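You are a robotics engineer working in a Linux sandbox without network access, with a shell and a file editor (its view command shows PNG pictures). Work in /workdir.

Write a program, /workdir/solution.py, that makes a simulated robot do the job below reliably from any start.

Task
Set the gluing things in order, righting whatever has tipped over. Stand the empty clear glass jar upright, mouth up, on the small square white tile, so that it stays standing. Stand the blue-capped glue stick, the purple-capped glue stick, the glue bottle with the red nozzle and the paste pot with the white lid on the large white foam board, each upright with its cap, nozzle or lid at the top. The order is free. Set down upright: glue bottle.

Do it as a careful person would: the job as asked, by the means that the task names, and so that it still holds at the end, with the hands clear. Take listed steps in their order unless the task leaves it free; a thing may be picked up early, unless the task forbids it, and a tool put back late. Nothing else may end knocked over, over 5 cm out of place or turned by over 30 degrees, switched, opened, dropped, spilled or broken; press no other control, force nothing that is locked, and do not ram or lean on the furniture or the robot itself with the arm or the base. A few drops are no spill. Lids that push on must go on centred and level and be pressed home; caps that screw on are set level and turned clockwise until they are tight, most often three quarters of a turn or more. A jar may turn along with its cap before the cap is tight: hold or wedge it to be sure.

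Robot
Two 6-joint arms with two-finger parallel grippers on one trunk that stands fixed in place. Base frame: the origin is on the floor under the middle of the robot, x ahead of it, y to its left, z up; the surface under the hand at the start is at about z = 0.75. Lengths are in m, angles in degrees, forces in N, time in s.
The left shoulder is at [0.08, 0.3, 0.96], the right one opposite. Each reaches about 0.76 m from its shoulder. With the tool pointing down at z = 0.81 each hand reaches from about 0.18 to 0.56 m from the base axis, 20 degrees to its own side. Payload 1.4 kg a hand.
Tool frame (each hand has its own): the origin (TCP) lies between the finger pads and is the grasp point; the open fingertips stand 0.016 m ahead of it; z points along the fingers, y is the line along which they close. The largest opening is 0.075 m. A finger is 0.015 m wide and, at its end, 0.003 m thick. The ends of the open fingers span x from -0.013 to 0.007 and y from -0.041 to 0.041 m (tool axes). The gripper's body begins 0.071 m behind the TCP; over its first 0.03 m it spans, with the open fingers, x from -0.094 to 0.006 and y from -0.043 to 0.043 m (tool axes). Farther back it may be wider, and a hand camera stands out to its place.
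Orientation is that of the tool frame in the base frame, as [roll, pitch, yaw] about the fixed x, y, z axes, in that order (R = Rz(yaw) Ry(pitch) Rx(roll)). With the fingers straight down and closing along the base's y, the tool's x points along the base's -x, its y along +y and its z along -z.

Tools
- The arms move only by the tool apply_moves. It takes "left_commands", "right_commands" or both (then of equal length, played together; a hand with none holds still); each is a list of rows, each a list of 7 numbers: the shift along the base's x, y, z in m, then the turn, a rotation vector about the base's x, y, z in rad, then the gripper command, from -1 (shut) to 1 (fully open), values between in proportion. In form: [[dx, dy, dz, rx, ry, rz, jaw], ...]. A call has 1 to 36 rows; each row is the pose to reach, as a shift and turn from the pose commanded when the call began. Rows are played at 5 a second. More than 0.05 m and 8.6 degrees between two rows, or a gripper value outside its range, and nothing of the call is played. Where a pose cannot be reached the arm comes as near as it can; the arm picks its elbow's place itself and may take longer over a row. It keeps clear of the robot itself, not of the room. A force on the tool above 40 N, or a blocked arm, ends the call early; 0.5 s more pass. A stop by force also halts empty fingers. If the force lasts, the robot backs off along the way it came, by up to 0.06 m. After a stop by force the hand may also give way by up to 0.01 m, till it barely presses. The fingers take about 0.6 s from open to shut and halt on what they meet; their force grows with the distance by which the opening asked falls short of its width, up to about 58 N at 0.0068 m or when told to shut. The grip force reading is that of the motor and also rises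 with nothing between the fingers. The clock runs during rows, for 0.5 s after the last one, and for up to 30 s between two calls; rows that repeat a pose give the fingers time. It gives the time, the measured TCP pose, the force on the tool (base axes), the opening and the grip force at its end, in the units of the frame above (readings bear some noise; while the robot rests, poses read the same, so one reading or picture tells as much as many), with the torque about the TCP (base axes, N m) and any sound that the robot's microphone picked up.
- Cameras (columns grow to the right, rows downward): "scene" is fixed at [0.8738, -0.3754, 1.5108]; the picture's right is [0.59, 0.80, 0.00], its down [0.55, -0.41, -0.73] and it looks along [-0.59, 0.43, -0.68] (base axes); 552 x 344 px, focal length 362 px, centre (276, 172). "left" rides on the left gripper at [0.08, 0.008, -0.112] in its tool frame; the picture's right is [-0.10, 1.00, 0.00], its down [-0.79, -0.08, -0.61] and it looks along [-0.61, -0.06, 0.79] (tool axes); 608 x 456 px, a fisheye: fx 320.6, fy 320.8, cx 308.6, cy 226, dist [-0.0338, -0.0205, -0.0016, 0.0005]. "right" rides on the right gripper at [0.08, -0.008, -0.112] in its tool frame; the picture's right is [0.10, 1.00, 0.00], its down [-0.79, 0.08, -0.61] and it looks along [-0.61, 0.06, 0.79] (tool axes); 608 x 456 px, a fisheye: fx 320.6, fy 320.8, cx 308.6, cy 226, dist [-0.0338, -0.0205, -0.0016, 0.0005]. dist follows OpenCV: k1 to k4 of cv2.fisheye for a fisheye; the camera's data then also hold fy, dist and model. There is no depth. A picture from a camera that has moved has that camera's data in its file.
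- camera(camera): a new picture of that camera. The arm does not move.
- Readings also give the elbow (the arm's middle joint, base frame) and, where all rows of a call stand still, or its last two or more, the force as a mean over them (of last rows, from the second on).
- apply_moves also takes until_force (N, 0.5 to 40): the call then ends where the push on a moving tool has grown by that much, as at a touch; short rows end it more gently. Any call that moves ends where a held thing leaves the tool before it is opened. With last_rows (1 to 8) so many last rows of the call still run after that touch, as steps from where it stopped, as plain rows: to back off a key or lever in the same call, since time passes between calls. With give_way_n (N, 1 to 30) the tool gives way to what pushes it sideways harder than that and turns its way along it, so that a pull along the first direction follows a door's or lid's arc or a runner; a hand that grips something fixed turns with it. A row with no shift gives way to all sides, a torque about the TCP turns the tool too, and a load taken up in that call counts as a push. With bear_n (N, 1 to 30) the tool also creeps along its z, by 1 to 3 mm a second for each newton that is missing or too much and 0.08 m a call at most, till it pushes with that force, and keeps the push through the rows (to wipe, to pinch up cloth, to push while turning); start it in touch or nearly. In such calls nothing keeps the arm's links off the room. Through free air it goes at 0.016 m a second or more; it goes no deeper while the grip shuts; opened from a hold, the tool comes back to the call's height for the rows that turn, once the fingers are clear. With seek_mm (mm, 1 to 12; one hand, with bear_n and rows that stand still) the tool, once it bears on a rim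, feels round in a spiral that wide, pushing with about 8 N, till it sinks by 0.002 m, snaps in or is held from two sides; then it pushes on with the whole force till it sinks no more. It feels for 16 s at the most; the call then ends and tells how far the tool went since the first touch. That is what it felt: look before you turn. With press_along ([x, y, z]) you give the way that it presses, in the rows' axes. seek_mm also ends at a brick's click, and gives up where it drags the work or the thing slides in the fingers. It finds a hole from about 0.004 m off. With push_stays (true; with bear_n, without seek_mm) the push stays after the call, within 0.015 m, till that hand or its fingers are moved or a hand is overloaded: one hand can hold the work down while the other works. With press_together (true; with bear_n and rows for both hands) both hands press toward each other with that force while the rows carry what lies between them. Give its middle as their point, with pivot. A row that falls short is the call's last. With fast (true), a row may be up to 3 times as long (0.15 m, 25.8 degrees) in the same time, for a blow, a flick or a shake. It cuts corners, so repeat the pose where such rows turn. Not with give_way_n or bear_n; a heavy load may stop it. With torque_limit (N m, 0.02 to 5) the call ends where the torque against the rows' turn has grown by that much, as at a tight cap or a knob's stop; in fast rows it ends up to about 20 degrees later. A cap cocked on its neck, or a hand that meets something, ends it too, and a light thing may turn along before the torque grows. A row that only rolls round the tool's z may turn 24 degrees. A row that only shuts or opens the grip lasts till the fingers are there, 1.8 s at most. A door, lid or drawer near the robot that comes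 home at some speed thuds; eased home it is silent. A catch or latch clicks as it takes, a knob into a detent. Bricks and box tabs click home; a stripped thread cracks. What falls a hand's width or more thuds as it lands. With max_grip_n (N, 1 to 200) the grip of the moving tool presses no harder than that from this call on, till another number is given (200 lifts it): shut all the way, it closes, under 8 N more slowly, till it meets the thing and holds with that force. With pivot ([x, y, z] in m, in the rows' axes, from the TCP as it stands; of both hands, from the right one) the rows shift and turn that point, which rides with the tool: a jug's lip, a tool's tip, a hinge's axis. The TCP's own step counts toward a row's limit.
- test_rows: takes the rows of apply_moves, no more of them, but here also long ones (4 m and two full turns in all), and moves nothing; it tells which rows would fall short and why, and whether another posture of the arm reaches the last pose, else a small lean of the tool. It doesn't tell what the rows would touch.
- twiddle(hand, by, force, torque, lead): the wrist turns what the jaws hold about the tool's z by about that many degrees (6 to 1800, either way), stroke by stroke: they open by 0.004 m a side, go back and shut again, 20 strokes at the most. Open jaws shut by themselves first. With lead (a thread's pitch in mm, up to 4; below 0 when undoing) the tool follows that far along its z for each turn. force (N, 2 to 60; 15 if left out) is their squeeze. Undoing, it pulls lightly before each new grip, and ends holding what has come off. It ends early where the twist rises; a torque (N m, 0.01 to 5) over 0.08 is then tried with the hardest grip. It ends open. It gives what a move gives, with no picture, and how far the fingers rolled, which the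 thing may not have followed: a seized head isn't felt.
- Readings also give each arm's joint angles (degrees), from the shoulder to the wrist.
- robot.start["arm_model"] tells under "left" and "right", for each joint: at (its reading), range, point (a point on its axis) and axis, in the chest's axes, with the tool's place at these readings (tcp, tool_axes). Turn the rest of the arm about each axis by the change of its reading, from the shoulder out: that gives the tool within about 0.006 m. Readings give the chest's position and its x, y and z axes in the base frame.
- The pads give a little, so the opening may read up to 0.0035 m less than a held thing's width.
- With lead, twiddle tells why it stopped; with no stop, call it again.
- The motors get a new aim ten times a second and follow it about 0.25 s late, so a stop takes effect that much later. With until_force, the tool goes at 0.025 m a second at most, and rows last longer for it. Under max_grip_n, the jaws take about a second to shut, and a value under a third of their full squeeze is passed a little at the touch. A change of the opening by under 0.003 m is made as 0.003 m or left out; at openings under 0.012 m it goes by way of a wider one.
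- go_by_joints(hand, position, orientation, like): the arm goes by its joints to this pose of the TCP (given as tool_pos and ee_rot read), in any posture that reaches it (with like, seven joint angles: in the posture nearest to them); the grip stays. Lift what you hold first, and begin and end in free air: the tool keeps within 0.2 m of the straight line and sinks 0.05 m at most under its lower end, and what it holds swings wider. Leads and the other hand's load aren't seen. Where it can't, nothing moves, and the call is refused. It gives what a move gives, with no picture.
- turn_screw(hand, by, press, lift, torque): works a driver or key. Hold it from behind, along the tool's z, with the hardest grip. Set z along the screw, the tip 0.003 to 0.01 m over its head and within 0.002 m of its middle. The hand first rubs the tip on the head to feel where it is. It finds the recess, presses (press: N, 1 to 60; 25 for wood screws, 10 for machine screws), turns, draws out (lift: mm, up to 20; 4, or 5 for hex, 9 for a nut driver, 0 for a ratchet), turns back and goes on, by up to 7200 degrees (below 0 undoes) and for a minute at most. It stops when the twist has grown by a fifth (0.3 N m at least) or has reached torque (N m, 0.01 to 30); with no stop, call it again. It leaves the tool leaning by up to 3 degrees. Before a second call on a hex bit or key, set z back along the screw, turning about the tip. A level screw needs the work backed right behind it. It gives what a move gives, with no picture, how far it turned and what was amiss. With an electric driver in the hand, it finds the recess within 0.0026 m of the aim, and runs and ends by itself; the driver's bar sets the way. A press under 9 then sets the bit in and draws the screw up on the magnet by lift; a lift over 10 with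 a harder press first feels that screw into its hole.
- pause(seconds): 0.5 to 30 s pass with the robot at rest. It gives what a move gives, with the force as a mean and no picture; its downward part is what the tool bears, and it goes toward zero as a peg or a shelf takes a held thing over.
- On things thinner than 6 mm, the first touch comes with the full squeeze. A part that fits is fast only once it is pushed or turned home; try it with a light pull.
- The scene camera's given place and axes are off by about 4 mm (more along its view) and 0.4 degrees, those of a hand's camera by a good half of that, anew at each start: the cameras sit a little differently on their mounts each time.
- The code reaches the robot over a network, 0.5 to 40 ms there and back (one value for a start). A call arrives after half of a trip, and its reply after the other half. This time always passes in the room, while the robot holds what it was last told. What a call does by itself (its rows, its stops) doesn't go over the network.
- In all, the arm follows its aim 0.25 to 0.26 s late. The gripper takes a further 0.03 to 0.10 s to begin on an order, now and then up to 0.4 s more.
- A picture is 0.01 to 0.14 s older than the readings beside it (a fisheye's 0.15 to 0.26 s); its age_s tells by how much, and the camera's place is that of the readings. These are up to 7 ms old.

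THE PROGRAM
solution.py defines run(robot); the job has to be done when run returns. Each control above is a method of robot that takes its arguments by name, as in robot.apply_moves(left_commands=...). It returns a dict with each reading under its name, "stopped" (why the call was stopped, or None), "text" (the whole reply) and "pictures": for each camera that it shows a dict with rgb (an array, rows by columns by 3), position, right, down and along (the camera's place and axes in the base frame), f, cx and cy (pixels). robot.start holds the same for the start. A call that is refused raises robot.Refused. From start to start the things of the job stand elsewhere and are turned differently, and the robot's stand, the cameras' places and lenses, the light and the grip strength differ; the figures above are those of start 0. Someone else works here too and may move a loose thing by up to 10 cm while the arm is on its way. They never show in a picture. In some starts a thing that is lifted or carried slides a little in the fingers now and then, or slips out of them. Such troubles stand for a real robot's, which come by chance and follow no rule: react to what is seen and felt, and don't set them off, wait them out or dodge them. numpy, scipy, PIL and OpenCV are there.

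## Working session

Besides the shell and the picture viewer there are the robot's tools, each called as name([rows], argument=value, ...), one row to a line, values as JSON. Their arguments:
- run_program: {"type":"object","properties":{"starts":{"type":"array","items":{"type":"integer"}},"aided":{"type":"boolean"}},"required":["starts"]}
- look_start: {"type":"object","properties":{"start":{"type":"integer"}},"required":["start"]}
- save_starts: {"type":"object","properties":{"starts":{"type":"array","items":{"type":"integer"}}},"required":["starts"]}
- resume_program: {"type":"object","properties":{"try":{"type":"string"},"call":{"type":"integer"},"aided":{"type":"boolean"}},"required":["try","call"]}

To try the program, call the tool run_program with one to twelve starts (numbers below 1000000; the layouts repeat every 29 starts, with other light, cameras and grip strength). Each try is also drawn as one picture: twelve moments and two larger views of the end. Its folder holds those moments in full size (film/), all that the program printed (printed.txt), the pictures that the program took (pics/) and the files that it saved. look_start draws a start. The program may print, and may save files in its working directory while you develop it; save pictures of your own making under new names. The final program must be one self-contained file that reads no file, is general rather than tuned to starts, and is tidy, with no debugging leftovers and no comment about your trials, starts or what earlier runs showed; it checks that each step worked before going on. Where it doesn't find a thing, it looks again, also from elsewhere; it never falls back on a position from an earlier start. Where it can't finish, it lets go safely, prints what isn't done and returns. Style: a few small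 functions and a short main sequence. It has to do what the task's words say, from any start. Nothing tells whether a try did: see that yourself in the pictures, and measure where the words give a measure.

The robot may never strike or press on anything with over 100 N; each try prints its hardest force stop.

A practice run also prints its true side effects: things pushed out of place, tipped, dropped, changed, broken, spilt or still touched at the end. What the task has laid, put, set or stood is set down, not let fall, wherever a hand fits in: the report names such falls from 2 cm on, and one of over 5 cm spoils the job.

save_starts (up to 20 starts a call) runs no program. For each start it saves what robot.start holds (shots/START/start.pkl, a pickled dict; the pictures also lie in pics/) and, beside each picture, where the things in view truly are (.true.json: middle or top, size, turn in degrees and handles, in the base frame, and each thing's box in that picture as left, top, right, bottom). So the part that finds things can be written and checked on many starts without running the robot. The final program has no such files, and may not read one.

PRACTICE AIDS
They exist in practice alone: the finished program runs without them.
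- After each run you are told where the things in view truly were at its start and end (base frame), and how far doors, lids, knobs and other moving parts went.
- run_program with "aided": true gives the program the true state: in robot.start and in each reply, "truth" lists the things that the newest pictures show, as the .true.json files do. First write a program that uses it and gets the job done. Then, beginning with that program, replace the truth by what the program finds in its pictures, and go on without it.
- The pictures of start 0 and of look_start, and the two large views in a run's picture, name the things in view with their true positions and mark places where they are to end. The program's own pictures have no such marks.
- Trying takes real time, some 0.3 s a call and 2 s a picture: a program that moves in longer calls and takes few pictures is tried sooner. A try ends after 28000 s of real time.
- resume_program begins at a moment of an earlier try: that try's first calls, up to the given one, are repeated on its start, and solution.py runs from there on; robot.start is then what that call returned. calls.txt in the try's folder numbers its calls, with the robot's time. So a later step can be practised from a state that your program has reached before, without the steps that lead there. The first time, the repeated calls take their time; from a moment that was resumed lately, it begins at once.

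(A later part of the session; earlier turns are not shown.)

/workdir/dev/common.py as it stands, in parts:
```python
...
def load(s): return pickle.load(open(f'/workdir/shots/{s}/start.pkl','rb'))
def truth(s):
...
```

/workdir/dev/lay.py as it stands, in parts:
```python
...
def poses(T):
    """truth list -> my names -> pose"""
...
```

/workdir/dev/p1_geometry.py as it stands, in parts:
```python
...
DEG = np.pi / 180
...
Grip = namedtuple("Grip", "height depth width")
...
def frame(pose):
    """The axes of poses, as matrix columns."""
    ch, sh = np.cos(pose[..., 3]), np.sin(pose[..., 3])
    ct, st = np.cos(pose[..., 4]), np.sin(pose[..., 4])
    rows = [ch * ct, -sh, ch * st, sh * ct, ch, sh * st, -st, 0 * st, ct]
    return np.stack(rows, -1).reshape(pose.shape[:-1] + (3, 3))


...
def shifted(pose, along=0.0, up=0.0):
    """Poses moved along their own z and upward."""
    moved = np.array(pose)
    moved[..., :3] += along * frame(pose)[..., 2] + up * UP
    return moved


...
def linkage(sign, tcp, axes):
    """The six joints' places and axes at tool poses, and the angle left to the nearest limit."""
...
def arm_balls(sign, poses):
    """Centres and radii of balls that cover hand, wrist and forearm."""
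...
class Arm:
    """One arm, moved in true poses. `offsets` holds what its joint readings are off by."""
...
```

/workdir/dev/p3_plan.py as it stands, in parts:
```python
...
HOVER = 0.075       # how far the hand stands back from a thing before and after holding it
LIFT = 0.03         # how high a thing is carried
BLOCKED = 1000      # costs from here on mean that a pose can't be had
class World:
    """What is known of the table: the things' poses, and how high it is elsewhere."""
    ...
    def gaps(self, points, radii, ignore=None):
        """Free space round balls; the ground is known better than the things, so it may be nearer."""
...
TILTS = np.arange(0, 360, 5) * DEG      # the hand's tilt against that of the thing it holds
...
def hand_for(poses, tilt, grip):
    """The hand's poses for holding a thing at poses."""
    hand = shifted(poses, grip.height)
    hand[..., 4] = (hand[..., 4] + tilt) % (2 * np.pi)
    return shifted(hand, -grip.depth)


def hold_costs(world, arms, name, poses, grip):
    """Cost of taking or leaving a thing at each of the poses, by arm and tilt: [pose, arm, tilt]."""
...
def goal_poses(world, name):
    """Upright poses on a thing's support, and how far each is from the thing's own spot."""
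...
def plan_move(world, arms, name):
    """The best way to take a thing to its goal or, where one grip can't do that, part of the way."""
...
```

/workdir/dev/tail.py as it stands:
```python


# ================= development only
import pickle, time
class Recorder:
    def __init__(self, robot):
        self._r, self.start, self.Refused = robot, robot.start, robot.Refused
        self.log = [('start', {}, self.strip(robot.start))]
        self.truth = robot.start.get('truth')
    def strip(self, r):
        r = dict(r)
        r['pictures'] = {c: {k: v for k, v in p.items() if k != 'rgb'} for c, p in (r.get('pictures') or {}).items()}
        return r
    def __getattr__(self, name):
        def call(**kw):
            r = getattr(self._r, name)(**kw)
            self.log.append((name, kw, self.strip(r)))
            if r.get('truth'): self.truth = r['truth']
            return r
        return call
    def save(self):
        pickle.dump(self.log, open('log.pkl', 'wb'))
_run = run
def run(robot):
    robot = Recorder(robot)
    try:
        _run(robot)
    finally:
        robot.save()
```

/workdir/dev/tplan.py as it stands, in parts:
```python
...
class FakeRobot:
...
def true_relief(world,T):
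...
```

```bash
cd /workdir/dev; python - <<'E'
from tplan import *
np.set_printoptions(precision=1,suppress=True,linewidth=200)
for s in (0,7,21,23):
    st=load(s);T=truth(s);rb=FakeRobot(st);arms=[Arm(rb,'left'),Arm(rb,'right')]
    w=World();w.things=poses(T);true_relief(w,T)
    for name in ('blue stick','purple stick','bottle','paste pot'): w.things[name]=plan_move(w,arms,name).target
    goals,gc=goal_poses(w,'jar'); print(s,'goal cost',gc.min(),'tile-paint',np.linalg.norm(w.things['tile'][:2]-w.things['paint pot'][:2]).round(3)*1e3)
    for h in (0.05,0.054,0.058,0.062):
        c=hold_costs(w,arms,'jar',goals,Grip(h,0,.066))
        print('  ',h,[(int(round(t/DEG)),float(x.round(1))) for t,x in zip(TILTS,c.min((0,1))) if x<BLOCKED and (110<t/DEG<145 or t/DEG>205)])
# start 5 first grip
st=load(5);T=truth(5);rb=FakeRobot(st);arms=[Arm(rb,'left'),Arm(rb,'right')];w=World();w.things=poses(T);true_relief(w,T)
for g in (Grip(0.025,0.003,.066),Grip(0.02,0.005,.066),Grip(0.03,0.008,.066),Grip(0.04,0.012,.066)):
  for t in (30,35,40,45):
    h=hand_for(w.things['jar'],t*DEG,g); S=np.stack([h,shifted(h,-HOVER),shifted(h,up=LIFT)])
    gp=w.gaps(*arm_balls(1,S),'jar')
    print(g[:2],90-t,'slack',linkage(1,S[:,:3],frame(S))[2]/DEG,'gap',gp.min(-1)*1e3,gp.argmin(-1))
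E
```

```text
0 goal cost 0.5611898244258571 tile-paint 98.0
   0.05 [(115, 3.0), (120, 1.2), (125, 0.7), (130, 0.5), (135, 0.4), (140, 0.3), (210, 0.8), (215, 1.0), (220, 1.2)]
   0.054 [(115, 2.2), (120, 0.9), (125, 0.6), (130, 0.5), (135, 0.4), (140, 0.3), (210, 0.8), (215, 1.0), (220, 1.1)]
   0.058 [(115, 1.7), (120, 0.8), (125, 0.6), (130, 0.5), (135, 0.4), (140, 0.3), (210, 0.8), (215, 1.0), (220, 1.1)]
   0.062 [(115, 1.3), (120, 0.7), (125, 0.5), (130, 0.5), (135, 0.4), (140, 0.3), (210, 0.8), (215, 1.0), (220, 1.1)]
7 goal cost 0.5611898244258571 tile-paint 112.0
   0.05 [(115, 3.0), (120, 1.2), (125, 0.7), (130, 0.6), (135, 0.5), (140, 0.5), (210, 0.9), (215, 1.0), (220, 1.2)]
   0.054 [(115, 2.3), (120, 1.0), (125, 0.6), (130, 0.5), (135, 0.5), (140, 0.5), (210, 0.9), (215, 1.0), (220, 1.2)]
   0.058 [(115, 1.7), (120, 0.9), (125, 0.6), (130, 0.5), (135, 0.5), (140, 0.5), (210, 0.9), (215, 1.0), (220, 1.2)]
   0.062 [(115, 1.4), (120, 0.8), (125, 0.6), (130, 0.5), (135, 0.5), (140, 0.5), (210, 0.9), (215, 1.1), (220, 1.2)]
21 goal cost 0.5611898244258571 tile-paint 140.0
   0.05 [(115, 3.1), (120, 1.3), (125, 0.7), (130, 0.8), (135, 0.7), (140, 0.5), (210, 0.9), (215, 1.0), (220, 1.2)]
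   0.054 [(115, 2.3), (120, 1.1), (125, 0.7), (130, 0.8), (135, 0.7), (140, 0.5), (210, 0.8), (215, 1.0), (220, 1.1)]
   0.058 [(115, 1.8), (120, 0.9), (125, 0.6), (130, 0.8), (135, 0.7), (140, 0.5), (210, 0.8), (215, 0.9), (220, 1.1)]
   0.062 [(115, 1.5), (120, 0.8), (125, 0.6), (130, 0.8), (135, 0.7), (140, 0.5), (210, 0.8), (215, 0.9), (220, 1.1)]
23 goal cost 0.5611898244258571 tile-paint 92.0
   0.05 [(115, 4.1), (120, 1.9), (125, 1.1), (130, 0.8), (135, 0.7), (140, 0.5), (210, 1.1), (215, 1.2), (220, 1.3)]
   0.054 [(115, 3.3), (120, 1.7), (125, 1.1), (130, 0.8), (135, 0.6), (140, 0.5), (210, 1.0), (215, 1.1), (220, 1.3)]
   0.058 [(115, 2.8), (120, 1.5), (125, 1.0), (130, 0.8), (135, 0.6), (140, 0.5), (210, 1.0), (215, 1.1), (220, 1.2)]
   0.062 [(115, 2.3), (120, 1.4), (125, 1.0), (130, 0.8), (135, 0.6), (140, 0.5), (210, 1.0), (215, 1.1), (220, 1.2)]
(0.025, 0.003) 60 slack [27.5 43.7 27.4] gap [ 1.1 23.1 10.9] [13 18 15]
(0.025, 0.003) 55 slack [18.5 45.1 17.6] gap [ 1.  28.  12.7] [14 16 15]
(0.025, 0.003) 50 slack [ 4.1 35.7  1.3] gap [ 5.1 32.5 17.4] [14 16 15]
(0.025, 0.003) 45 slack [-15.   23.3 -15. ] gap [10.  37.3 24.4] [15 16 15]
(0.02, 0.005) 60 slack [30.8 43.3 30.7] gap [ 3.3 20.8 17.6] [15 16 15]
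(0.02, 0.005) 55 slack [22.5 45.9 21.7] gap [ 7.7 25.  19.4] [14 16 15]
(0.02, 0.005) 50 slack [10.3 38.2  8.2] gap [10.5 29.7 23.7] [14 16 15]
(0.02, 0.005) 45 slack [-15.   26.5 -15. ] gap [16.6 34.6 30. ] [15 16 15]
(0.03, 0.008) 60 slack [27.2 43.7 27. ] gap [ 1.5 25.1 10.4] [14 18 15]
(0.03, 0.008) 55 slack [17.9 44.6 16.9] gap [ 1.  30.  12.6] [14 16 15]
(0.03, 0.008) 50 slack [ 2.5 35.  -0.8] gap [ 7.2 35.1 18.2] [14 16 15]
(0.03, 0.008) 45 slack [-15.   22.1 -15. ] gap [ 9.3 40.3 26.1] [15 16 15]
(0.04, 0.012) 60 slack [23.8 44.1 23.5] gap [-5.  28.9  3.8] [14 18 15]
(0.04, 0.012) 55 slack [13.1 42.1 11.8] gap [-2.7 35.4  7.2] [14 16 15]
(0.04, 0.012) 50 slack [-12.7  31.8 -15. ] gap [ 3.2 40.8 14.6] [15 16 15]
(0.04, 0.012) 45 slack [-15.   17.5 -15. ] gap [ 3.4 46.5 24.2] [15 16 15]
```

```bash
cd /workdir/dev; ls -la; cat build.sh; cat p1_geometry.py
```

```text
total 248
drwxr-xr-x 2 agent agent  4096 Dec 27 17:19 .
drwxr-xr-x 8 agent agent  4096 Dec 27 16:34 ..
-rwxr-xr-x 1 agent agent   286 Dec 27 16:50 build.sh
-rw-r--r-- 1 agent agent  1330 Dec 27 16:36 carve.py
-rw-r--r-- 1 agent agent  1271 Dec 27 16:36 carve2.py
-rw-r--r-- 1 agent agent  1669 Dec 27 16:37 colour.py
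-rw-r--r-- 1 agent agent  1990 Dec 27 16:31 common.py
-rw-r--r-- 1 agent agent 42431 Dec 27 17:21 core.py
-rw-r--r-- 1 agent agent  1472 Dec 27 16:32 errmodel.py
-rw-r--r-- 1 agent agent  1437 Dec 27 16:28 kin.py
-rw-r--r-- 1 agent agent  1515 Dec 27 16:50 lay.py
-rw-r--r-- 1 agent agent   658 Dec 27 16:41 look.py
-rw-r--r-- 1 agent agent  5406 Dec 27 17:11 mock.py
-rw-r--r-- 1 agent agent 11907 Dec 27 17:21 p1_geometry.py
-rw-r--r-- 1 agent agent 13937 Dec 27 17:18 p2_vision.py
-rw-r--r-- 1 agent agent  9785 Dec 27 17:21 p3_plan.py
-rw-r--r-- 1 agent agent  4946 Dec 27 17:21 p4_find.py
-rw-r--r-- 1 agent agent  1856 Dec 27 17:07 p5_job.py
-rw-r--r-- 1 agent agent 25805 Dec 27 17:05 perview.pkl
-rw-r--r-- 1 agent agent  2645 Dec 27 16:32 posefit.py
-rw-r--r-- 1 agent agent  1823 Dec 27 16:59 replay.py
-rw-r--r-- 1 agent agent  3228 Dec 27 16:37 selfcal.py
-rw-r--r-- 1 agent agent  1881 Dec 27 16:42 shapes.py
-rw-r--r-- 1 agent agent   913 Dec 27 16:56 tail.py
-rw-r--r-- 1 agent agent  1973 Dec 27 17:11 tcal.py
-rw-r--r-- 1 agent agent   836 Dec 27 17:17 tfind.py
-rw-r--r-- 1 agent agent  1071 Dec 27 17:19 tjar.py
-rw-r--r-- 1 agent agent  1981 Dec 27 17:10 tlens.py
-rw-r--r-- 1 agent agent  1468 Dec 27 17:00 tmaps.py
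-rw-r--r-- 1 agent agent  1578 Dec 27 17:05 tmodel.py
-rw-r--r-- 1 agent agent  1172 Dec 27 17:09 tmodel2.py
-rw-r--r-- 1 agent agent  1494 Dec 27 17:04 tper.py
-rw-r--r-- 1 agent agent  1455 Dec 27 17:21 tplan.py
-rw-r--r-- 1 agent agent   328 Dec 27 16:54 tsearch.py
-rw-r--r-- 1 agent agent  1410 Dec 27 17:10 ttips.py
-rw-r--r-- 1 agent agent   686 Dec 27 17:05 tzoom.py
#!/bin/bash
# build.sh [dev]  -> core.py (all parts) and solution.py
cd /workdir/dev
cat p1_geometry.py p2_vision.py p3_plan.py p4_*.py p5_*.py 2>/dev/null > core.py
if [ "$1" = dev ]; then cat core.py tail.py > ../solution.py; elif [ "$1" = final ]; then cp core.py ../solution.py; fi
"""Stand the glass jar on the tile and the four glue things on the foam board.

A pose is (x, y, z, heading, tilt): the frame is turned by tilt about y, then by heading
about z. A thing's origin is the middle of its foot, so tilt 0 is upright. A hand that
points straight down has tilt pi.
"""
from collections import namedtuple

import cv2
import numpy as np
from scipy.ndimage import map_coordinates
from scipy.spatial.transform import Rotation

TABLE = 0.75
UP = np.array([0.0, 0.0, 1.0])
DEG = np.pi / 180
RNG = np.random.default_rng(0)


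class Trouble(Exception):
    """A step did not work as planned."""


# ---------------------------------------------------------------- things

# A part is a frustum about the thing's z. `rims` tells which of its ends show as edges.
Part = namedtuple("Part", "low high foot head colour rims flat power", defaults=((1, 1), 1, 2))
SHAPES = {
    "board": [Part(0.005, 0.005, 0.12, 0.12, "white", flat=0.17 / 0.24, power=60)],
    "tile": [Part(0.006, 0.006, 0.035, 0.035, "white", power=60)],
    "bottle": [Part(0.134, 0.148, 0.014, 0.014, "red"),
               Part(0.150, 0.175, 0.006, 0.003, "red", (0, 1)),
               Part(0.098, 0.134, 0.033, 0.014, "solid", (0, 0), 0.72, 2.4),
               Part(0.002, 0.098, 0.033, 0.033, "solid", (1, 0), 0.64, 3)],
    "blue stick": [Part(0.054, 0.083, 0.0105, 0.0105, "blue"),
                   Part(0.0, 0.054, 0.010, 0.010, "solid", (1, 0))],
    "purple stick": [Part(0.054, 0.083, 0.0105, 0.0105, "purple"),
                     Part(0.0, 0.054, 0.010, 0.010, "solid", (1, 0))],
    "paint pot": [Part(0.041, 0.053, 0.024, 0.024, "green"),
                  Part(0.001, 0.037, 0.026, 0.026, "solid", (1, 0))],
    "paste pot": [Part(0.053, 0.053, 0.024, 0.024, "white"),
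                  Part(0.041, 0.053, 0.024, 0.024, "solid", (0, 0)),
                  Part(0.001, 0.037, 0.026, 0.026, "solid", (1, 0))],
    "jar": [Part(0.001, 0.073, 0.033, 0.033, "glass", (1, 0)),
            Part(0.075, 0.088, 0.030, 0.030, "glass", (0, 1))],
}
SUPPORTS = ("board", "tile")

# Where a thing goes, and how it may be gripped when upright and when lying. A grip tells the
# distance from the foot, how far the axis lies beyond the TCP, and the width between the fingers.
Grip = namedtuple("Grip", "height depth width")
Job = namedtuple("Job", "support spot upright lying")
JOBS = {
    "blue stick": Job("board", (0.035, -0.075), [Grip(0.043, 0, 0.020)], [Grip(0.045, 0.017, 0.020)]),
    "purple stick": Job("board", (0.035, -0.005), [Grip(0.043, 0, 0.020)], [Grip(0.045, 0.017, 0.020)]),
    "paste pot": Job("board", (-0.035, -0.01), [Grip(0.028, 0, 0.052)], [Grip(0.028, 0, 0.052)]),
    "bottle": Job("board", (0.0, 0.07), [Grip(0.146, 0, 0.028)], [Grip(0.075, 0.006, 0.066)]),
    "jar": Job("tile", (0, 0), [Grip(0.055, 0, 0.066)], [Grip(0.05, 0, 0.066), Grip(0.025, 0.003, 0.066)]),
}


def unit(v):
    return v / (np.linalg.norm(v, axis=-1, keepdims=True) + 1e-12)


def dot(a, b):
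    return (a * b).sum(-1)


def wrap(angle):
    return (angle + np.pi) % (2 * np.pi) - np.pi


def grid(*values):
    """All combinations of the values, one a row."""
    return np.stack(np.meshgrid(*values, indexing="ij"), -1).reshape(-1, len(values)).astype(float)


def frame(pose):
    """The axes of poses, as matrix columns."""
    ch, sh = np.cos(pose[..., 3]), np.sin(pose[..., 3])
    ct, st = np.cos(pose[..., 4]), np.sin(pose[..., 4])
    rows = [ch * ct, -sh, ch * st, sh * ct, ch, sh * st, -st, 0 * st, ct]
    return np.stack(rows, -1).reshape(pose.shape[:-1] + (3, 3))


def to_world(pose, points):
    return pose[..., None, :3] + points @ frame(pose).swapaxes(-1, -2)


def shifted(pose, along=0.0, up=0.0):
    """Poses moved along their own z and upward."""
    moved = np.array(pose)
    moved[..., :3] += along * frame(pose)[..., 2] + up * UP
    return moved


def carried(pose, old, new):
    """Where a pose goes that rides on a frame of the same heading as this moves from old to new."""
    place = new[:3] + frame(new) @ frame(old).T @ (pose[:3] - old[:3])
    return np.r_[place, pose[3:] + wrap(new[3:] - old[3:])]


def stride(change):
    """The length of changes of pose, a radian counting as 0.35 m."""
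    return np.linalg.norm(change * [1, 1, 1, 0.35, 0.35], axis=-1)


def is_upright(pose):
    return abs(wrap(pose[4])) < 15 * DEG


def distance_to(name, pose, points):
    """Signed distance from points to a thing, each part taken as round."""
    local = (points - pose[:3]) @ frame(pose)
    radial, z, nearest = np.hypot(local[..., 0], local[..., 1]), local[..., 2], np.inf
    for part in SHAPES[name]:
        out = radial - np.interp(z, [part.low, part.high], [part.foot, part.head])
        over = np.maximum(part.low - z, z - part.high)
        gap = np.hypot(out.clip(0), over.clip(0)) + np.maximum(out, over).clip(None, 0)
        nearest = np.minimum(nearest, gap)
    return nearest


def ring(part, end, angles):
    """Points on a part's foot (end 0) or head (end 1)."""
    c, s = np.cos(angles), np.sin(angles)
    radius = (part.foot, part.head)[end] * (abs(c) ** part.power + abs(s) ** part.power) ** (-1 / part.power)
    return np.stack([radius * c * part.flat, radius * s, 0 * c + (part.low, part.high)[end]], -1)


def skin(name):
    """A few points on a thing's surface, in its own frame."""
    angles = np.arange(16) * np.pi / 8
    return np.vstack([ring(part, end, angles) for part in SHAPES[name] for end in (0, 1)])


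# ---------------------------------------------------------------- arms

UPPER_ARM, FOREARM = 0.264, 0.2522
CAMERA = np.array([0.08, 0.0, -0.112])
FINGERTIPS = np.array([[0.0057, -0.0395, 0.016], [0.0057, 0.0395, 0.016]])
# The open hand as balls (x, y, z, radius) in the tool frame.
FINGER = np.array([[2, 39.5, 12, 5], [-8, 39.5, 12, 5], [0, 42, -3, 7], [-16, 42, -3, 7],
                   [-2, 46, -20, 9], [-26, 46, -20, 9], [-4, 50, -40, 12], [-26, 50, -40, 12],
                   [-48, 50, -44, 12], [-4, 50, -60, 12], [-32, 50, -60, 12], [-60, 50, -58, 12],
                   [-86, 50, -58, 12]]) / 1000
PALM = np.vstack([grid([-12, -44, -76], [-25, 0, 25], [-72], [17]),
                  grid([-44], [0], [-100, -133, -166], [35]),
                  grid([5, 30, 55], [0], [-115], [12]), [[88, 0, -120, 24]]]) / 1000
HAND = np.vstack([PALM, FINGER, FINGER * [1, -1, 1, 1]])


def linkage(sign, tcp, axes):
    """The six joints' places and axes at tool poses, and the angle left to the nearest limit."""
    tool_x, tool_z = axes[..., 0], axes[..., 2]
    wrist = tcp - 0.0436 * tool_x - 0.1665 * tool_z
    base = np.array([0.06, 0.3 * sign, 0.96]) + 0 * wrist
    out = unit((wrist - base) * [1, 1, 0])
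    across = np.cross(UP, out)
    link = unit(tool_z - dot(tool_z, across)[..., None] * across)
    hinge = np.cross(link, across)
    shoulder, knuckle = base + 0.02 * out, wrist - 0.074 * link
    span = knuckle - shoulder
    cosine = (dot(span, span) - UPPER_ARM ** 2 - FOREARM ** 2) / (2 * UPPER_ARM * FOREARM)
    bend = np.arccos(cosine.clip(-1, 1))
    lean = (np.arctan2(dot(span, out), span[..., 2])
            - np.arctan2(FOREARM * np.sin(bend), UPPER_ARM + FOREARM * np.cos(bend)))
    elbow = shoulder + UPPER_ARM * (np.sin(lean)[..., None] * out + np.cos(lean)[..., None] * UP)
    nod = wrap(np.arctan2(dot(link, out), link[..., 2]) - lean - bend - 13.8 * DEG)
    swing = np.arcsin(dot(tool_z, across).clip(-1, 1))
    roll = np.arccos(dot(hinge, -tool_x).clip(-1, 1))
    slack = np.min([bend - 15 * DEG, 155 * DEG - bend, lean + 60 * DEG, 88 * DEG - abs(nod),
                    75 * DEG - abs(swing), 118 * DEG - roll, out[..., 0] + 0.1], axis=0)
    places = np.stack([base, shoulder, elbow, knuckle, wrist, wrist], -2)
    return places, np.stack([UP + 0 * out, across, across, across, hinge, tool_z], -2), slack


def arm_balls(sign, poses):
    """Centres and radii of balls that cover hand, wrist and forearm."""
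    places, axes, _ = linkage(sign, poses[..., :3], frame(poses))
    elbow, knuckle, wrist = places[..., 2, :], places[..., 3, :], places[..., 4, :]
    links = [wrist + 0.045 * axes[..., 4, :]] + [knuckle + u * (elbow - knuckle) for u in (0, 0.2, 0.4, 0.6)]
    centres = np.concatenate([to_world(poses, HAND[:, :3]), np.stack(links, -2)], -2)
    return centres, np.r_[HAND[:, 3], [0.048] * len(links)]


class Arm:
    """One arm, moved in true poses. `offsets` holds what its joint readings are off by."""

    def __init__(self, robot, side):
        self.robot, self.side, self.sign = robot, side, 1 if side == "left" else -1
        self.offsets, self.camera_shift, self.jaw = np.zeros(6), np.zeros(3), 1.0
        self.note(robot.start)

    def note(self, reply):
        self.tcp = np.array(reply[self.side + "_tool_pos"])
        self.axes = Rotation.from_euler("xyz", reply[self.side + "_ee_rot"], degrees=True).as_matrix()
        self.opening, self.force = reply[self.side + "_opening"], np.array(reply[self.side + "_wrist_force"])

    def corrected(self, tcp, axes):
        """The true tool places for read ones."""
        places, joint_axes, _ = linkage(self.sign, tcp, axes)
        point, turn = tcp, np.eye(3)
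        for joint in range(5, -1, -1):
            step = Rotation.from_rotvec(self.offsets[joint] * joint_axes[..., joint, :])
            point = places[..., joint, :] + step.apply(point - places[..., joint, :])
            turn = step.as_matrix() @ turn
        return point, turn @ axes

    @property
    def pose(self):
        tcp, axes = self.corrected(self.tcp, self.axes)
        heading = np.arctan2(-axes[0, 1], axes[1, 1])
        ahead = axes[0, 2] * np.cos(heading) + axes[1, 2] * np.sin(heading)
        return np.r_[tcp, heading, np.arctan2(ahead, axes[2, 2]) % (2 * np.pi)]

    def play(self, steps, **options):
        """One call with rows of (shift, turn); gives what stopped it, if anything did."""
        rows = [[*map(float, step), self.jaw] for step in steps]
        reply = self.robot.apply_moves(**{self.side + "_commands": rows}, **options)
        self.note(reply)
        return reply["stopped"]

    def steps_to(self, poses):
        """The shifts and turns, in read places, that take the hand to true poses."""
        tcp, axes = poses[:, :3], frame(poses)
        for _ in range(3):
            true_tcp, true_axes = self.corrected(tcp, axes)
            tcp, axes = tcp + poses[:, :3] - true_tcp, frame(poses) @ true_axes.swapaxes(1, 2) @ axes
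        return np.c_[tcp - self.tcp, Rotation.from_matrix(axes @ self.axes.T).as_rotvec()]

    def follow(self, way, speed, **options):
        """Go along a row of poses, easing in and out."""
        covered = np.r_[0, np.cumsum(stride(np.diff(way, axis=0)))]
        count = int(7.5 * covered[-1] / speed) + 2
        eased = covered[-1] * (1 - np.cos(np.linspace(0, np.pi, count + 1)[1:])) / 2
        poses = np.column_stack([np.interp(eased, covered, values) for values in way.T])
        for some in np.array_split(poses, (count + 35) // 36):
            stopped = self.play(self.steps_to(some), **options)
            if stopped:
                raise Trouble(stopped)

    def move(self, goal, speed=0.15, **options):
        self.follow(np.array([self.pose, goal]), speed, **options)

    def settle(self, goal, tolerance=0.0015):
        """Take out what sag and friction leave between the hand and a pose."""
        for _ in range(5):
            step = self.steps_to(goal[None])[0]
            if np.linalg.norm(step[:3]) > 0.03:
                raise Trouble("the hand fell short of its pose")
            if max(np.linalg.norm(step[:3]), 0.12 * np.linalg.norm(step[3:])) < tolerance:
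                return
            stopped = self.play([0.5 * step, 0.85 * step])
            if stopped:
                raise Trouble(stopped)

    def set_jaw(self, value, **options):
        self.jaw = value
        self.play(np.zeros((5, 6)), **options)
```

```bash
cd /workdir/dev; cat p2_vision.py
```

```text
# ---------------------------------------------------------------- pictures

COLOURS = ("white", "solid", "glass", "red", "purple", "blue", "green")
HUES = {"red": -1, "purple": 60, "blue": 133, "green": -142}
PLACE_SPREAD = [0.1, 0.1, 1e-5, 0.3, 1e-5]      # a thing at rest is free only in x, y and heading
EDGE = 1.5          # pixels on either side of an edge at which colours are compared


def ramp(value, low, high):
    return ((value - low) / (high - low)).clip(0, 1)


def colour_maps(rgb, table_pixels):
    """For each of COLOURS, how much each pixel looks like it. The table's wood sets the balance."""
    logs = np.log(cv2.GaussianBlur(rgb.astype(np.float32), (0, 0), 0.8) + 4)
    tones = np.dstack([logs[..., 0] - logs[..., 1], logs[..., 2] - logs[..., 1], logs[..., 1]])
    wood = tones[table_pixels]
    warmth = wood[:, 0] - wood[:, 1]
    wood = wood[(warmth > 0.2) & (warmth < 0.6) & (wood[:, 2] > 4.2)]
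    red, blue, light = np.moveaxis(tones - np.median(wood, 0), -1, 0)
    pale, green = (blue - red) / 0.45, -(red + 0.8 * blue)
    chroma = np.hypot(red + 0.21, blue - 0.24)
    hue = np.arctan2(blue - 0.24, red + 0.21)
    not_wood = np.maximum(ramp(pale, 0.1, 0.9), ramp(abs(green), 0.12, 0.4))
    maps = {"white": ramp(pale.clip(0, 1) + 1.5 * light.clip(-0.3, 0.5), 0, 1.6) * ramp(chroma, 0.6, 0.35),
            "solid": not_wood * (0.7 + 0.6 * ramp(light, 0.45, -0.25)),
            "glass": green.clip(-0.03, 0.1) / 0.07 - light.clip(-0.5, 0.4)}
    foreign = (abs(green - 0.04) > 0.16) | (abs(pale - 0.3) > 1.1) | (light < -1.1)
    maps["glass"][cv2.dilate(cv2.medianBlur(foreign.astype(np.uint8), 3), np.ones((5, 5))) > 0] = np.nan
    for name, angle in HUES.items():
        maps[name] = ramp(abs(wrap(hue - angle * DEG)), 38 * DEG, 20 * DEG) * ramp(chroma, 0.15, 0.65)
    return np.stack([maps[name] for name in COLOURS]).astype(np.float32)


class View:
    """A picture, from an arm's camera or (arm None) from the scene camera."""

    def __init__(self, picture, arm, arms):
        self.arm, self.dist = arm, picture.get("dist")
        self.focal = np.array([picture["f"], picture.get("fy", picture["f"])])
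        self.centre = np.array([picture["cx"], picture["cy"]])
        axes = Rotation.from_matrix(np.array([picture[k] for k in ("right", "down", "along")]).T)
        self.given = self.eye, self.axes = np.array(picture["position"]), axes.as_matrix()
        self.tool = (arm.tcp, arm.axes) if arm else None
        self.brightness = cv2.GaussianBlur(picture["rgb"].max(2), (0, 0), 0.7)
        self.robot = self.robot_mask(picture["rgb"].shape[:2], arms)
        spots = self.project(grid(np.arange(0.25, 0.8, 0.01), np.arange(-0.6, 0.6, 0.01), [TABLE]))
        spots = spots[((spots > 0) & (spots < self.robot.shape[::-1])).all(1)].astype(int)
        self.maps = colour_maps(picture["rgb"], (spots[:, 1], spots[:, 0]))
        self.place(np.zeros(6))

    def robot_mask(self, size, arms):
        """The pixels that show the robot itself or lie outside a fisheye's circle."""
        mask = np.zeros(size, np.uint8)
        if self.arm:
            mask[np.hypot(*(np.indices(size)[::-1] - self.centre[:, None, None])) > 308] = 1
            edge = np.array([[7, 0, 17], [7, 4, 17], [-13, 0, 17], [7, 25, -45], [7, 25, -71], [7, 0, -71],
                             [-35, 0, -20], [-97, 0, -47]]) / 1000 + [0, self.arm.opening / 2, 0]
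            palm = grid([-0.097, 0.007], [-0.05, 0, 0.05], [-0.052, -0.1])
            for piece in (edge, edge * [1, -1, 1], palm):
                corners = self.project(self.arm.tcp + piece @ self.arm.axes.T).astype(np.int32)
                cv2.fillConvexPoly(mask, cv2.convexHull(corners), 1)
            return cv2.dilate(mask, np.ones((11, 11)))
        for arm in arms:
            centres, radii = arm_balls(arm.sign, arm.pose)
            sizes = (radii + 0.01) * self.focal[0] / np.linalg.norm(centres - self.eye, axis=1)
            for (u, v), size in zip(self.project(centres).astype(int).tolist(), sizes):
                cv2.circle(mask, (u, v), int(size), 1, -1)
        return mask

    def place(self, error):
        """Put the camera where it truly was, given the arm's errors and its own shift and turn."""
        self.error, (eye, axes) = error, self.given
        if self.arm:
            tcp, tool_axes = self.arm.corrected(*self.tool)
            turn = tool_axes @ self.tool[1].T
            eye, axes = tcp + turn @ (eye - self.tool[0]) + tool_axes @ self.arm.camera_shift, turn @ axes
            places, joint_axes, _ = linkage(self.arm.sign, *self.tool)
            self.slopes = np.c_[np.cross(joint_axes, eye - places), joint_axes].T
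        self.eye, self.axes = eye + error[:3], Rotation.from_rotvec(error[3:]).as_matrix() @ axes

    def project(self, points):
        local = (points - self.eye) @ self.axes
        if self.dist is None:
            return local[..., :2] / local[..., 2:].clip(0.01) * self.focal + self.centre
        off_axis = np.hypot(local[..., 0], local[..., 1]) + 1e-9
        angle = np.arctan2(off_axis, local[..., 2]).clip(0, 1.4)
        bent = angle * np.polyval([*self.dist[::-1], 1], angle ** 2)
        return local[..., :2] * (bent / off_axis)[..., None] * self.focal + self.centre

    def covering(self, things, but=None):
        """This view, from now on without the pixels that show the robot or these things."""
        mask = np.zeros_like(self.robot)
        for name, pose in things.items():
            if name not in SUPPORTS + ("jar", but):
                for points in np.split(skin(name), len(SHAPES[name])):
                    corners = self.project(to_world(pose, points)).round().astype(np.int32)
                    cv2.fillConvexPoly(mask, cv2.convexHull(corners), 1)
        self.blind = np.where(cv2.dilate(mask, np.ones((5, 5))) | self.robot, np.float32("nan"), np.float32(0))
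        return self

    def sample(self, colour, points):
        """A colour map's values at points in space; NaN where the picture doesn't show them."""
        pixels = self.project(points)
        return map_coordinates(self.maps[COLOURS.index(colour)] + self.blind, [pixels[..., 1], pixels[..., 0]],
                               order=1, cval=np.nan)

    def shows(self, points):
        return np.isfinite(self.sample("white", points))


def outline(part, poses, eye, count=48):
    """A part's outline seen from the eye: points, outward directions, and the length each stands for.

    Hidden points have length 0; the inner half of a glass's mouth has a negative one.
    """
    count *= 2 if part.power > 9 else 1
    angles = (np.arange(count) + 0.5) * 2 * np.pi / count
    foot, head = ring(part, 0, angles), ring(part, 1, angles)
    along = (ring(part, 0, angles + 1e-3) - foot) * 2e3 * np.pi / count
    axes = frame(poses)
    eye = np.einsum("nji,nj->ni", axes, eye - poses[:, :3])[:, None]
    facing = dot(eye - foot, np.cross(along, head - foot + 1e-6 * UP)) > 0
    points, tangents, lengths = [], [], []
    stride = 2 if part.foot > 0.02 else 4
    for end, rim in enumerate((foot, head)):
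        if part.rims[end]:
            shown = 1.0 * (facing != ((eye[..., 2] > part.high) if end else (eye[..., 2] < part.low)))
            if end and part.colour == "glass":
                shown = 2 * shown - 1
            if part.low == part.high:
                shown *= eye[..., 2] > part.high
            points.append(rim[::stride] + 0 * eye)
            tangents.append(along[::stride] * stride + 0 * eye)
            lengths.append(shown[:, ::stride])
    change = np.diff(facing.astype(int), prepend=facing[:, -1:])
    steps = int(np.ceil((part.high - part.low) * count / 0.3))
    for k in (change.argmax(1), change.argmin(1)) if steps else ():
        side = (head - foot)[k][:, None]
        points.append(foot[k][:, None] + (np.arange(steps)[:, None] + 0.5) / steps * side)
        tangents.append(np.repeat(side / steps, steps, 1))
        lengths.append(np.repeat(change.any(1, keepdims=True), steps, 1))
    points, tangents, lengths = (np.concatenate(v, 1) for v in (points, tangents, lengths))
    outward = np.cross(tangents, unit(points - eye))
    lengths = lengths * np.linalg.norm(outward, axis=-1)
    outward = unit(outward) * np.sign(dot(outward, points - (part.low + part.high) / 2 * UP))[..., None]
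    return to_world(poses, points), outward @ axes.swapaxes(1, 2), lengths


def find_edges(view, name, pose, reach):
    """Search `reach` pixels across a thing's outline for its edges.

    Each row tells that a point of the thing (3 numbers) should lie in a plane through the
    camera (its normal in the camera's axes, 3 numbers), and with what weight.
    """
    offsets = np.arange(-reach - EDGE, reach + EDGE + 0.1, 0.5)
    span, rows = int(4 * EDGE), []
    for part in SHAPES[name]:
        points, outward, lengths = (v[0] for v in outline(part, pose[None], view.eye))
        pixel = np.linalg.norm(points - view.eye, axis=1, keepdims=True) / view.focal[0]
        across = view.sample(part.colour, points[:, None] + (outward * pixel)[:, None] * offsets[:, None])
        contrast = np.nan_to_num(across[:, :-span] - across[:, span:]) * np.sign(lengths)[:, None]
        at = offsets[:-span] + EDGE
        best = (contrast * (1 - 0.3 * (at / reach) ** 2)).argmax(1)
        strength = contrast[np.arange(len(best)), best]
        peak = (contrast - 0.6 * strength[:, None]).clip(0) * (abs(at - at[best, None]) <= 2)
        miss = (peak @ at / (peak.sum(1) + 1e-9))[:, None]
        weights = ramp(strength, 0.05, 0.4) * np.sqrt((abs(lengths) / pixel[:, 0] / 4).clip(0, 1))
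        weights *= np.isfinite(across[:, len(offsets) // 2]) * (0.5 if part.colour == "solid" else 1)
        normals = (outward - unit(points - view.eye) * miss / view.focal[0]) @ view.axes
        rows.append(np.c_[(points - pose[:3]) @ frame(pose), normals, weights][weights > 0])
    return np.vstack(rows)


def edge_equations(view, edges, pose, reach):
    """Weighted rows: how each edge's miss changes with the camera's shift and turn (6 numbers)
    and with the thing's pose (5), and the miss itself in pixels. Stray edges count little."""
    points = to_world(pose, edges[:, :3])
    rays = points - view.eye
    push = edges[:, 3:6] @ view.axes.T * view.focal[0] / np.linalg.norm(rays, axis=1, keepdims=True)
    miss, lever = dot(push, rays), np.cross(points - pose[:3], push)
    rows = np.c_[-push, np.cross(push, rays), push, lever[:, 2], lever @ frame(pose)[:, 1], miss]
    return rows * (edges[:, 6] / np.hypot(1, miss / max(reach / 5, 0.8)))[:, None]


def newton_step(slopes, misses, strayed, spread):
    """The change that best cuts the misses and keeps the unknowns within their spread."""
    return -np.linalg.solve(slopes.T @ slopes + np.diag(spread ** -2.0), slopes.T @ misses + strayed / spread ** 2)


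def camera_shift(views):
    """How far a hand's camera sits off its given place, from where its views show the open fingertips."""
    misses = []
    for view in views:
        tcp, axes = view.tool
        expected = view.project(tcp + FINGERTIPS @ axes.T)
        for tip, (left, top) in zip(expected, expected.round().astype(int) - 16):
            window = view.brightness[top:top + 33, left:left + 33]
            dark = window <= np.percentile(window, [5, 70]).mean()
            dark[-1] = True
            pieces = cv2.connectedComponents(dark.astype(np.uint8))[1]
            rows, columns = np.nonzero(pieces == pieces[-1, 0])
            misses.append([left + columns[rows <= rows.min() + 3].mean(), top + rows.min()] - tip)
    slopes = [(view.project(tcp + (FINGERTIPS - step) @ axes.T) - expected).ravel() for step in np.eye(3) / 1000]
    miss = np.median(np.reshape(misses, (-1, 4)), axis=0)
    return newton_step(1000 * np.transpose(slopes), -miss, np.zeros(3), np.full(3, 0.003))


def calibrate(views, arms, things, reaches):
    """Fit the joints' offsets, each view's own small error and the things' poses to all edges."""
    own = [[0.001] * 3 + [0.2 * DEG] * 3 if view.arm else [0.005] * 3 + [0.4 * DEG] * 3 for view in views]
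    spread = np.concatenate([[2.5 * DEG] * 12, *own, PLACE_SPREAD * len(things)])
    first_thing = 12 + 6 * len(views)
    expected = np.concatenate([np.zeros(first_thing), *things.values()])
    x = np.concatenate([arm.offsets for arm in arms] + [view.error for view in views] + list(things.values()))
    drift = np.zeros((6, len(x)))       # the offsets leave the TCP within some millimetres of its reading
    for i, arm in enumerate(arms):
        middle = np.array([0.42, 0.2 * arm.sign, 0.82, 0, np.pi])
        places, joint_axes, _ = linkage(arm.sign, middle[:3], frame(middle))
        drift[3 * i:3 * i + 3, 6 * i:6 * i + 6] = np.cross(joint_axes, middle[:3] - places).T / 0.004
    for reach in reaches:
        found = [(i, k, name, find_edges(view.covering(things, but=name), name, things[name], reach))
                 for i, view in enumerate(views) for k, name in enumerate(things)]
        for _ in range(4):
            slopes, misses = [drift], [drift @ x]
            for i, k, name, edges in found:
                rows = 0.5 * edge_equations(views[i], edges, things[name], reach)
                slope = np.zeros((len(rows), len(x)))
                slope[:, 12 + 6 * i:][:, :6] = rows[:, :6]
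                slope[:, first_thing + 5 * k:][:, :5] = rows[:, 6:11]
                if views[i].arm:
                    slope[:, 6 * arms.index(views[i].arm):][:, :6] = rows[:, :6] @ views[i].slopes
                slopes.append(slope)
                misses.append(rows[:, 11])
            x = x + newton_step(np.vstack(slopes), np.concatenate(misses), x - expected, spread)
            arms[0].offsets, arms[1].offsets = x[:6], x[6:12]
            for view, error in zip(views, x[12:first_thing].reshape(-1, 6)):
                view.place(error)
            things.update(zip(things, x[first_thing:].reshape(-1, 5)))
```

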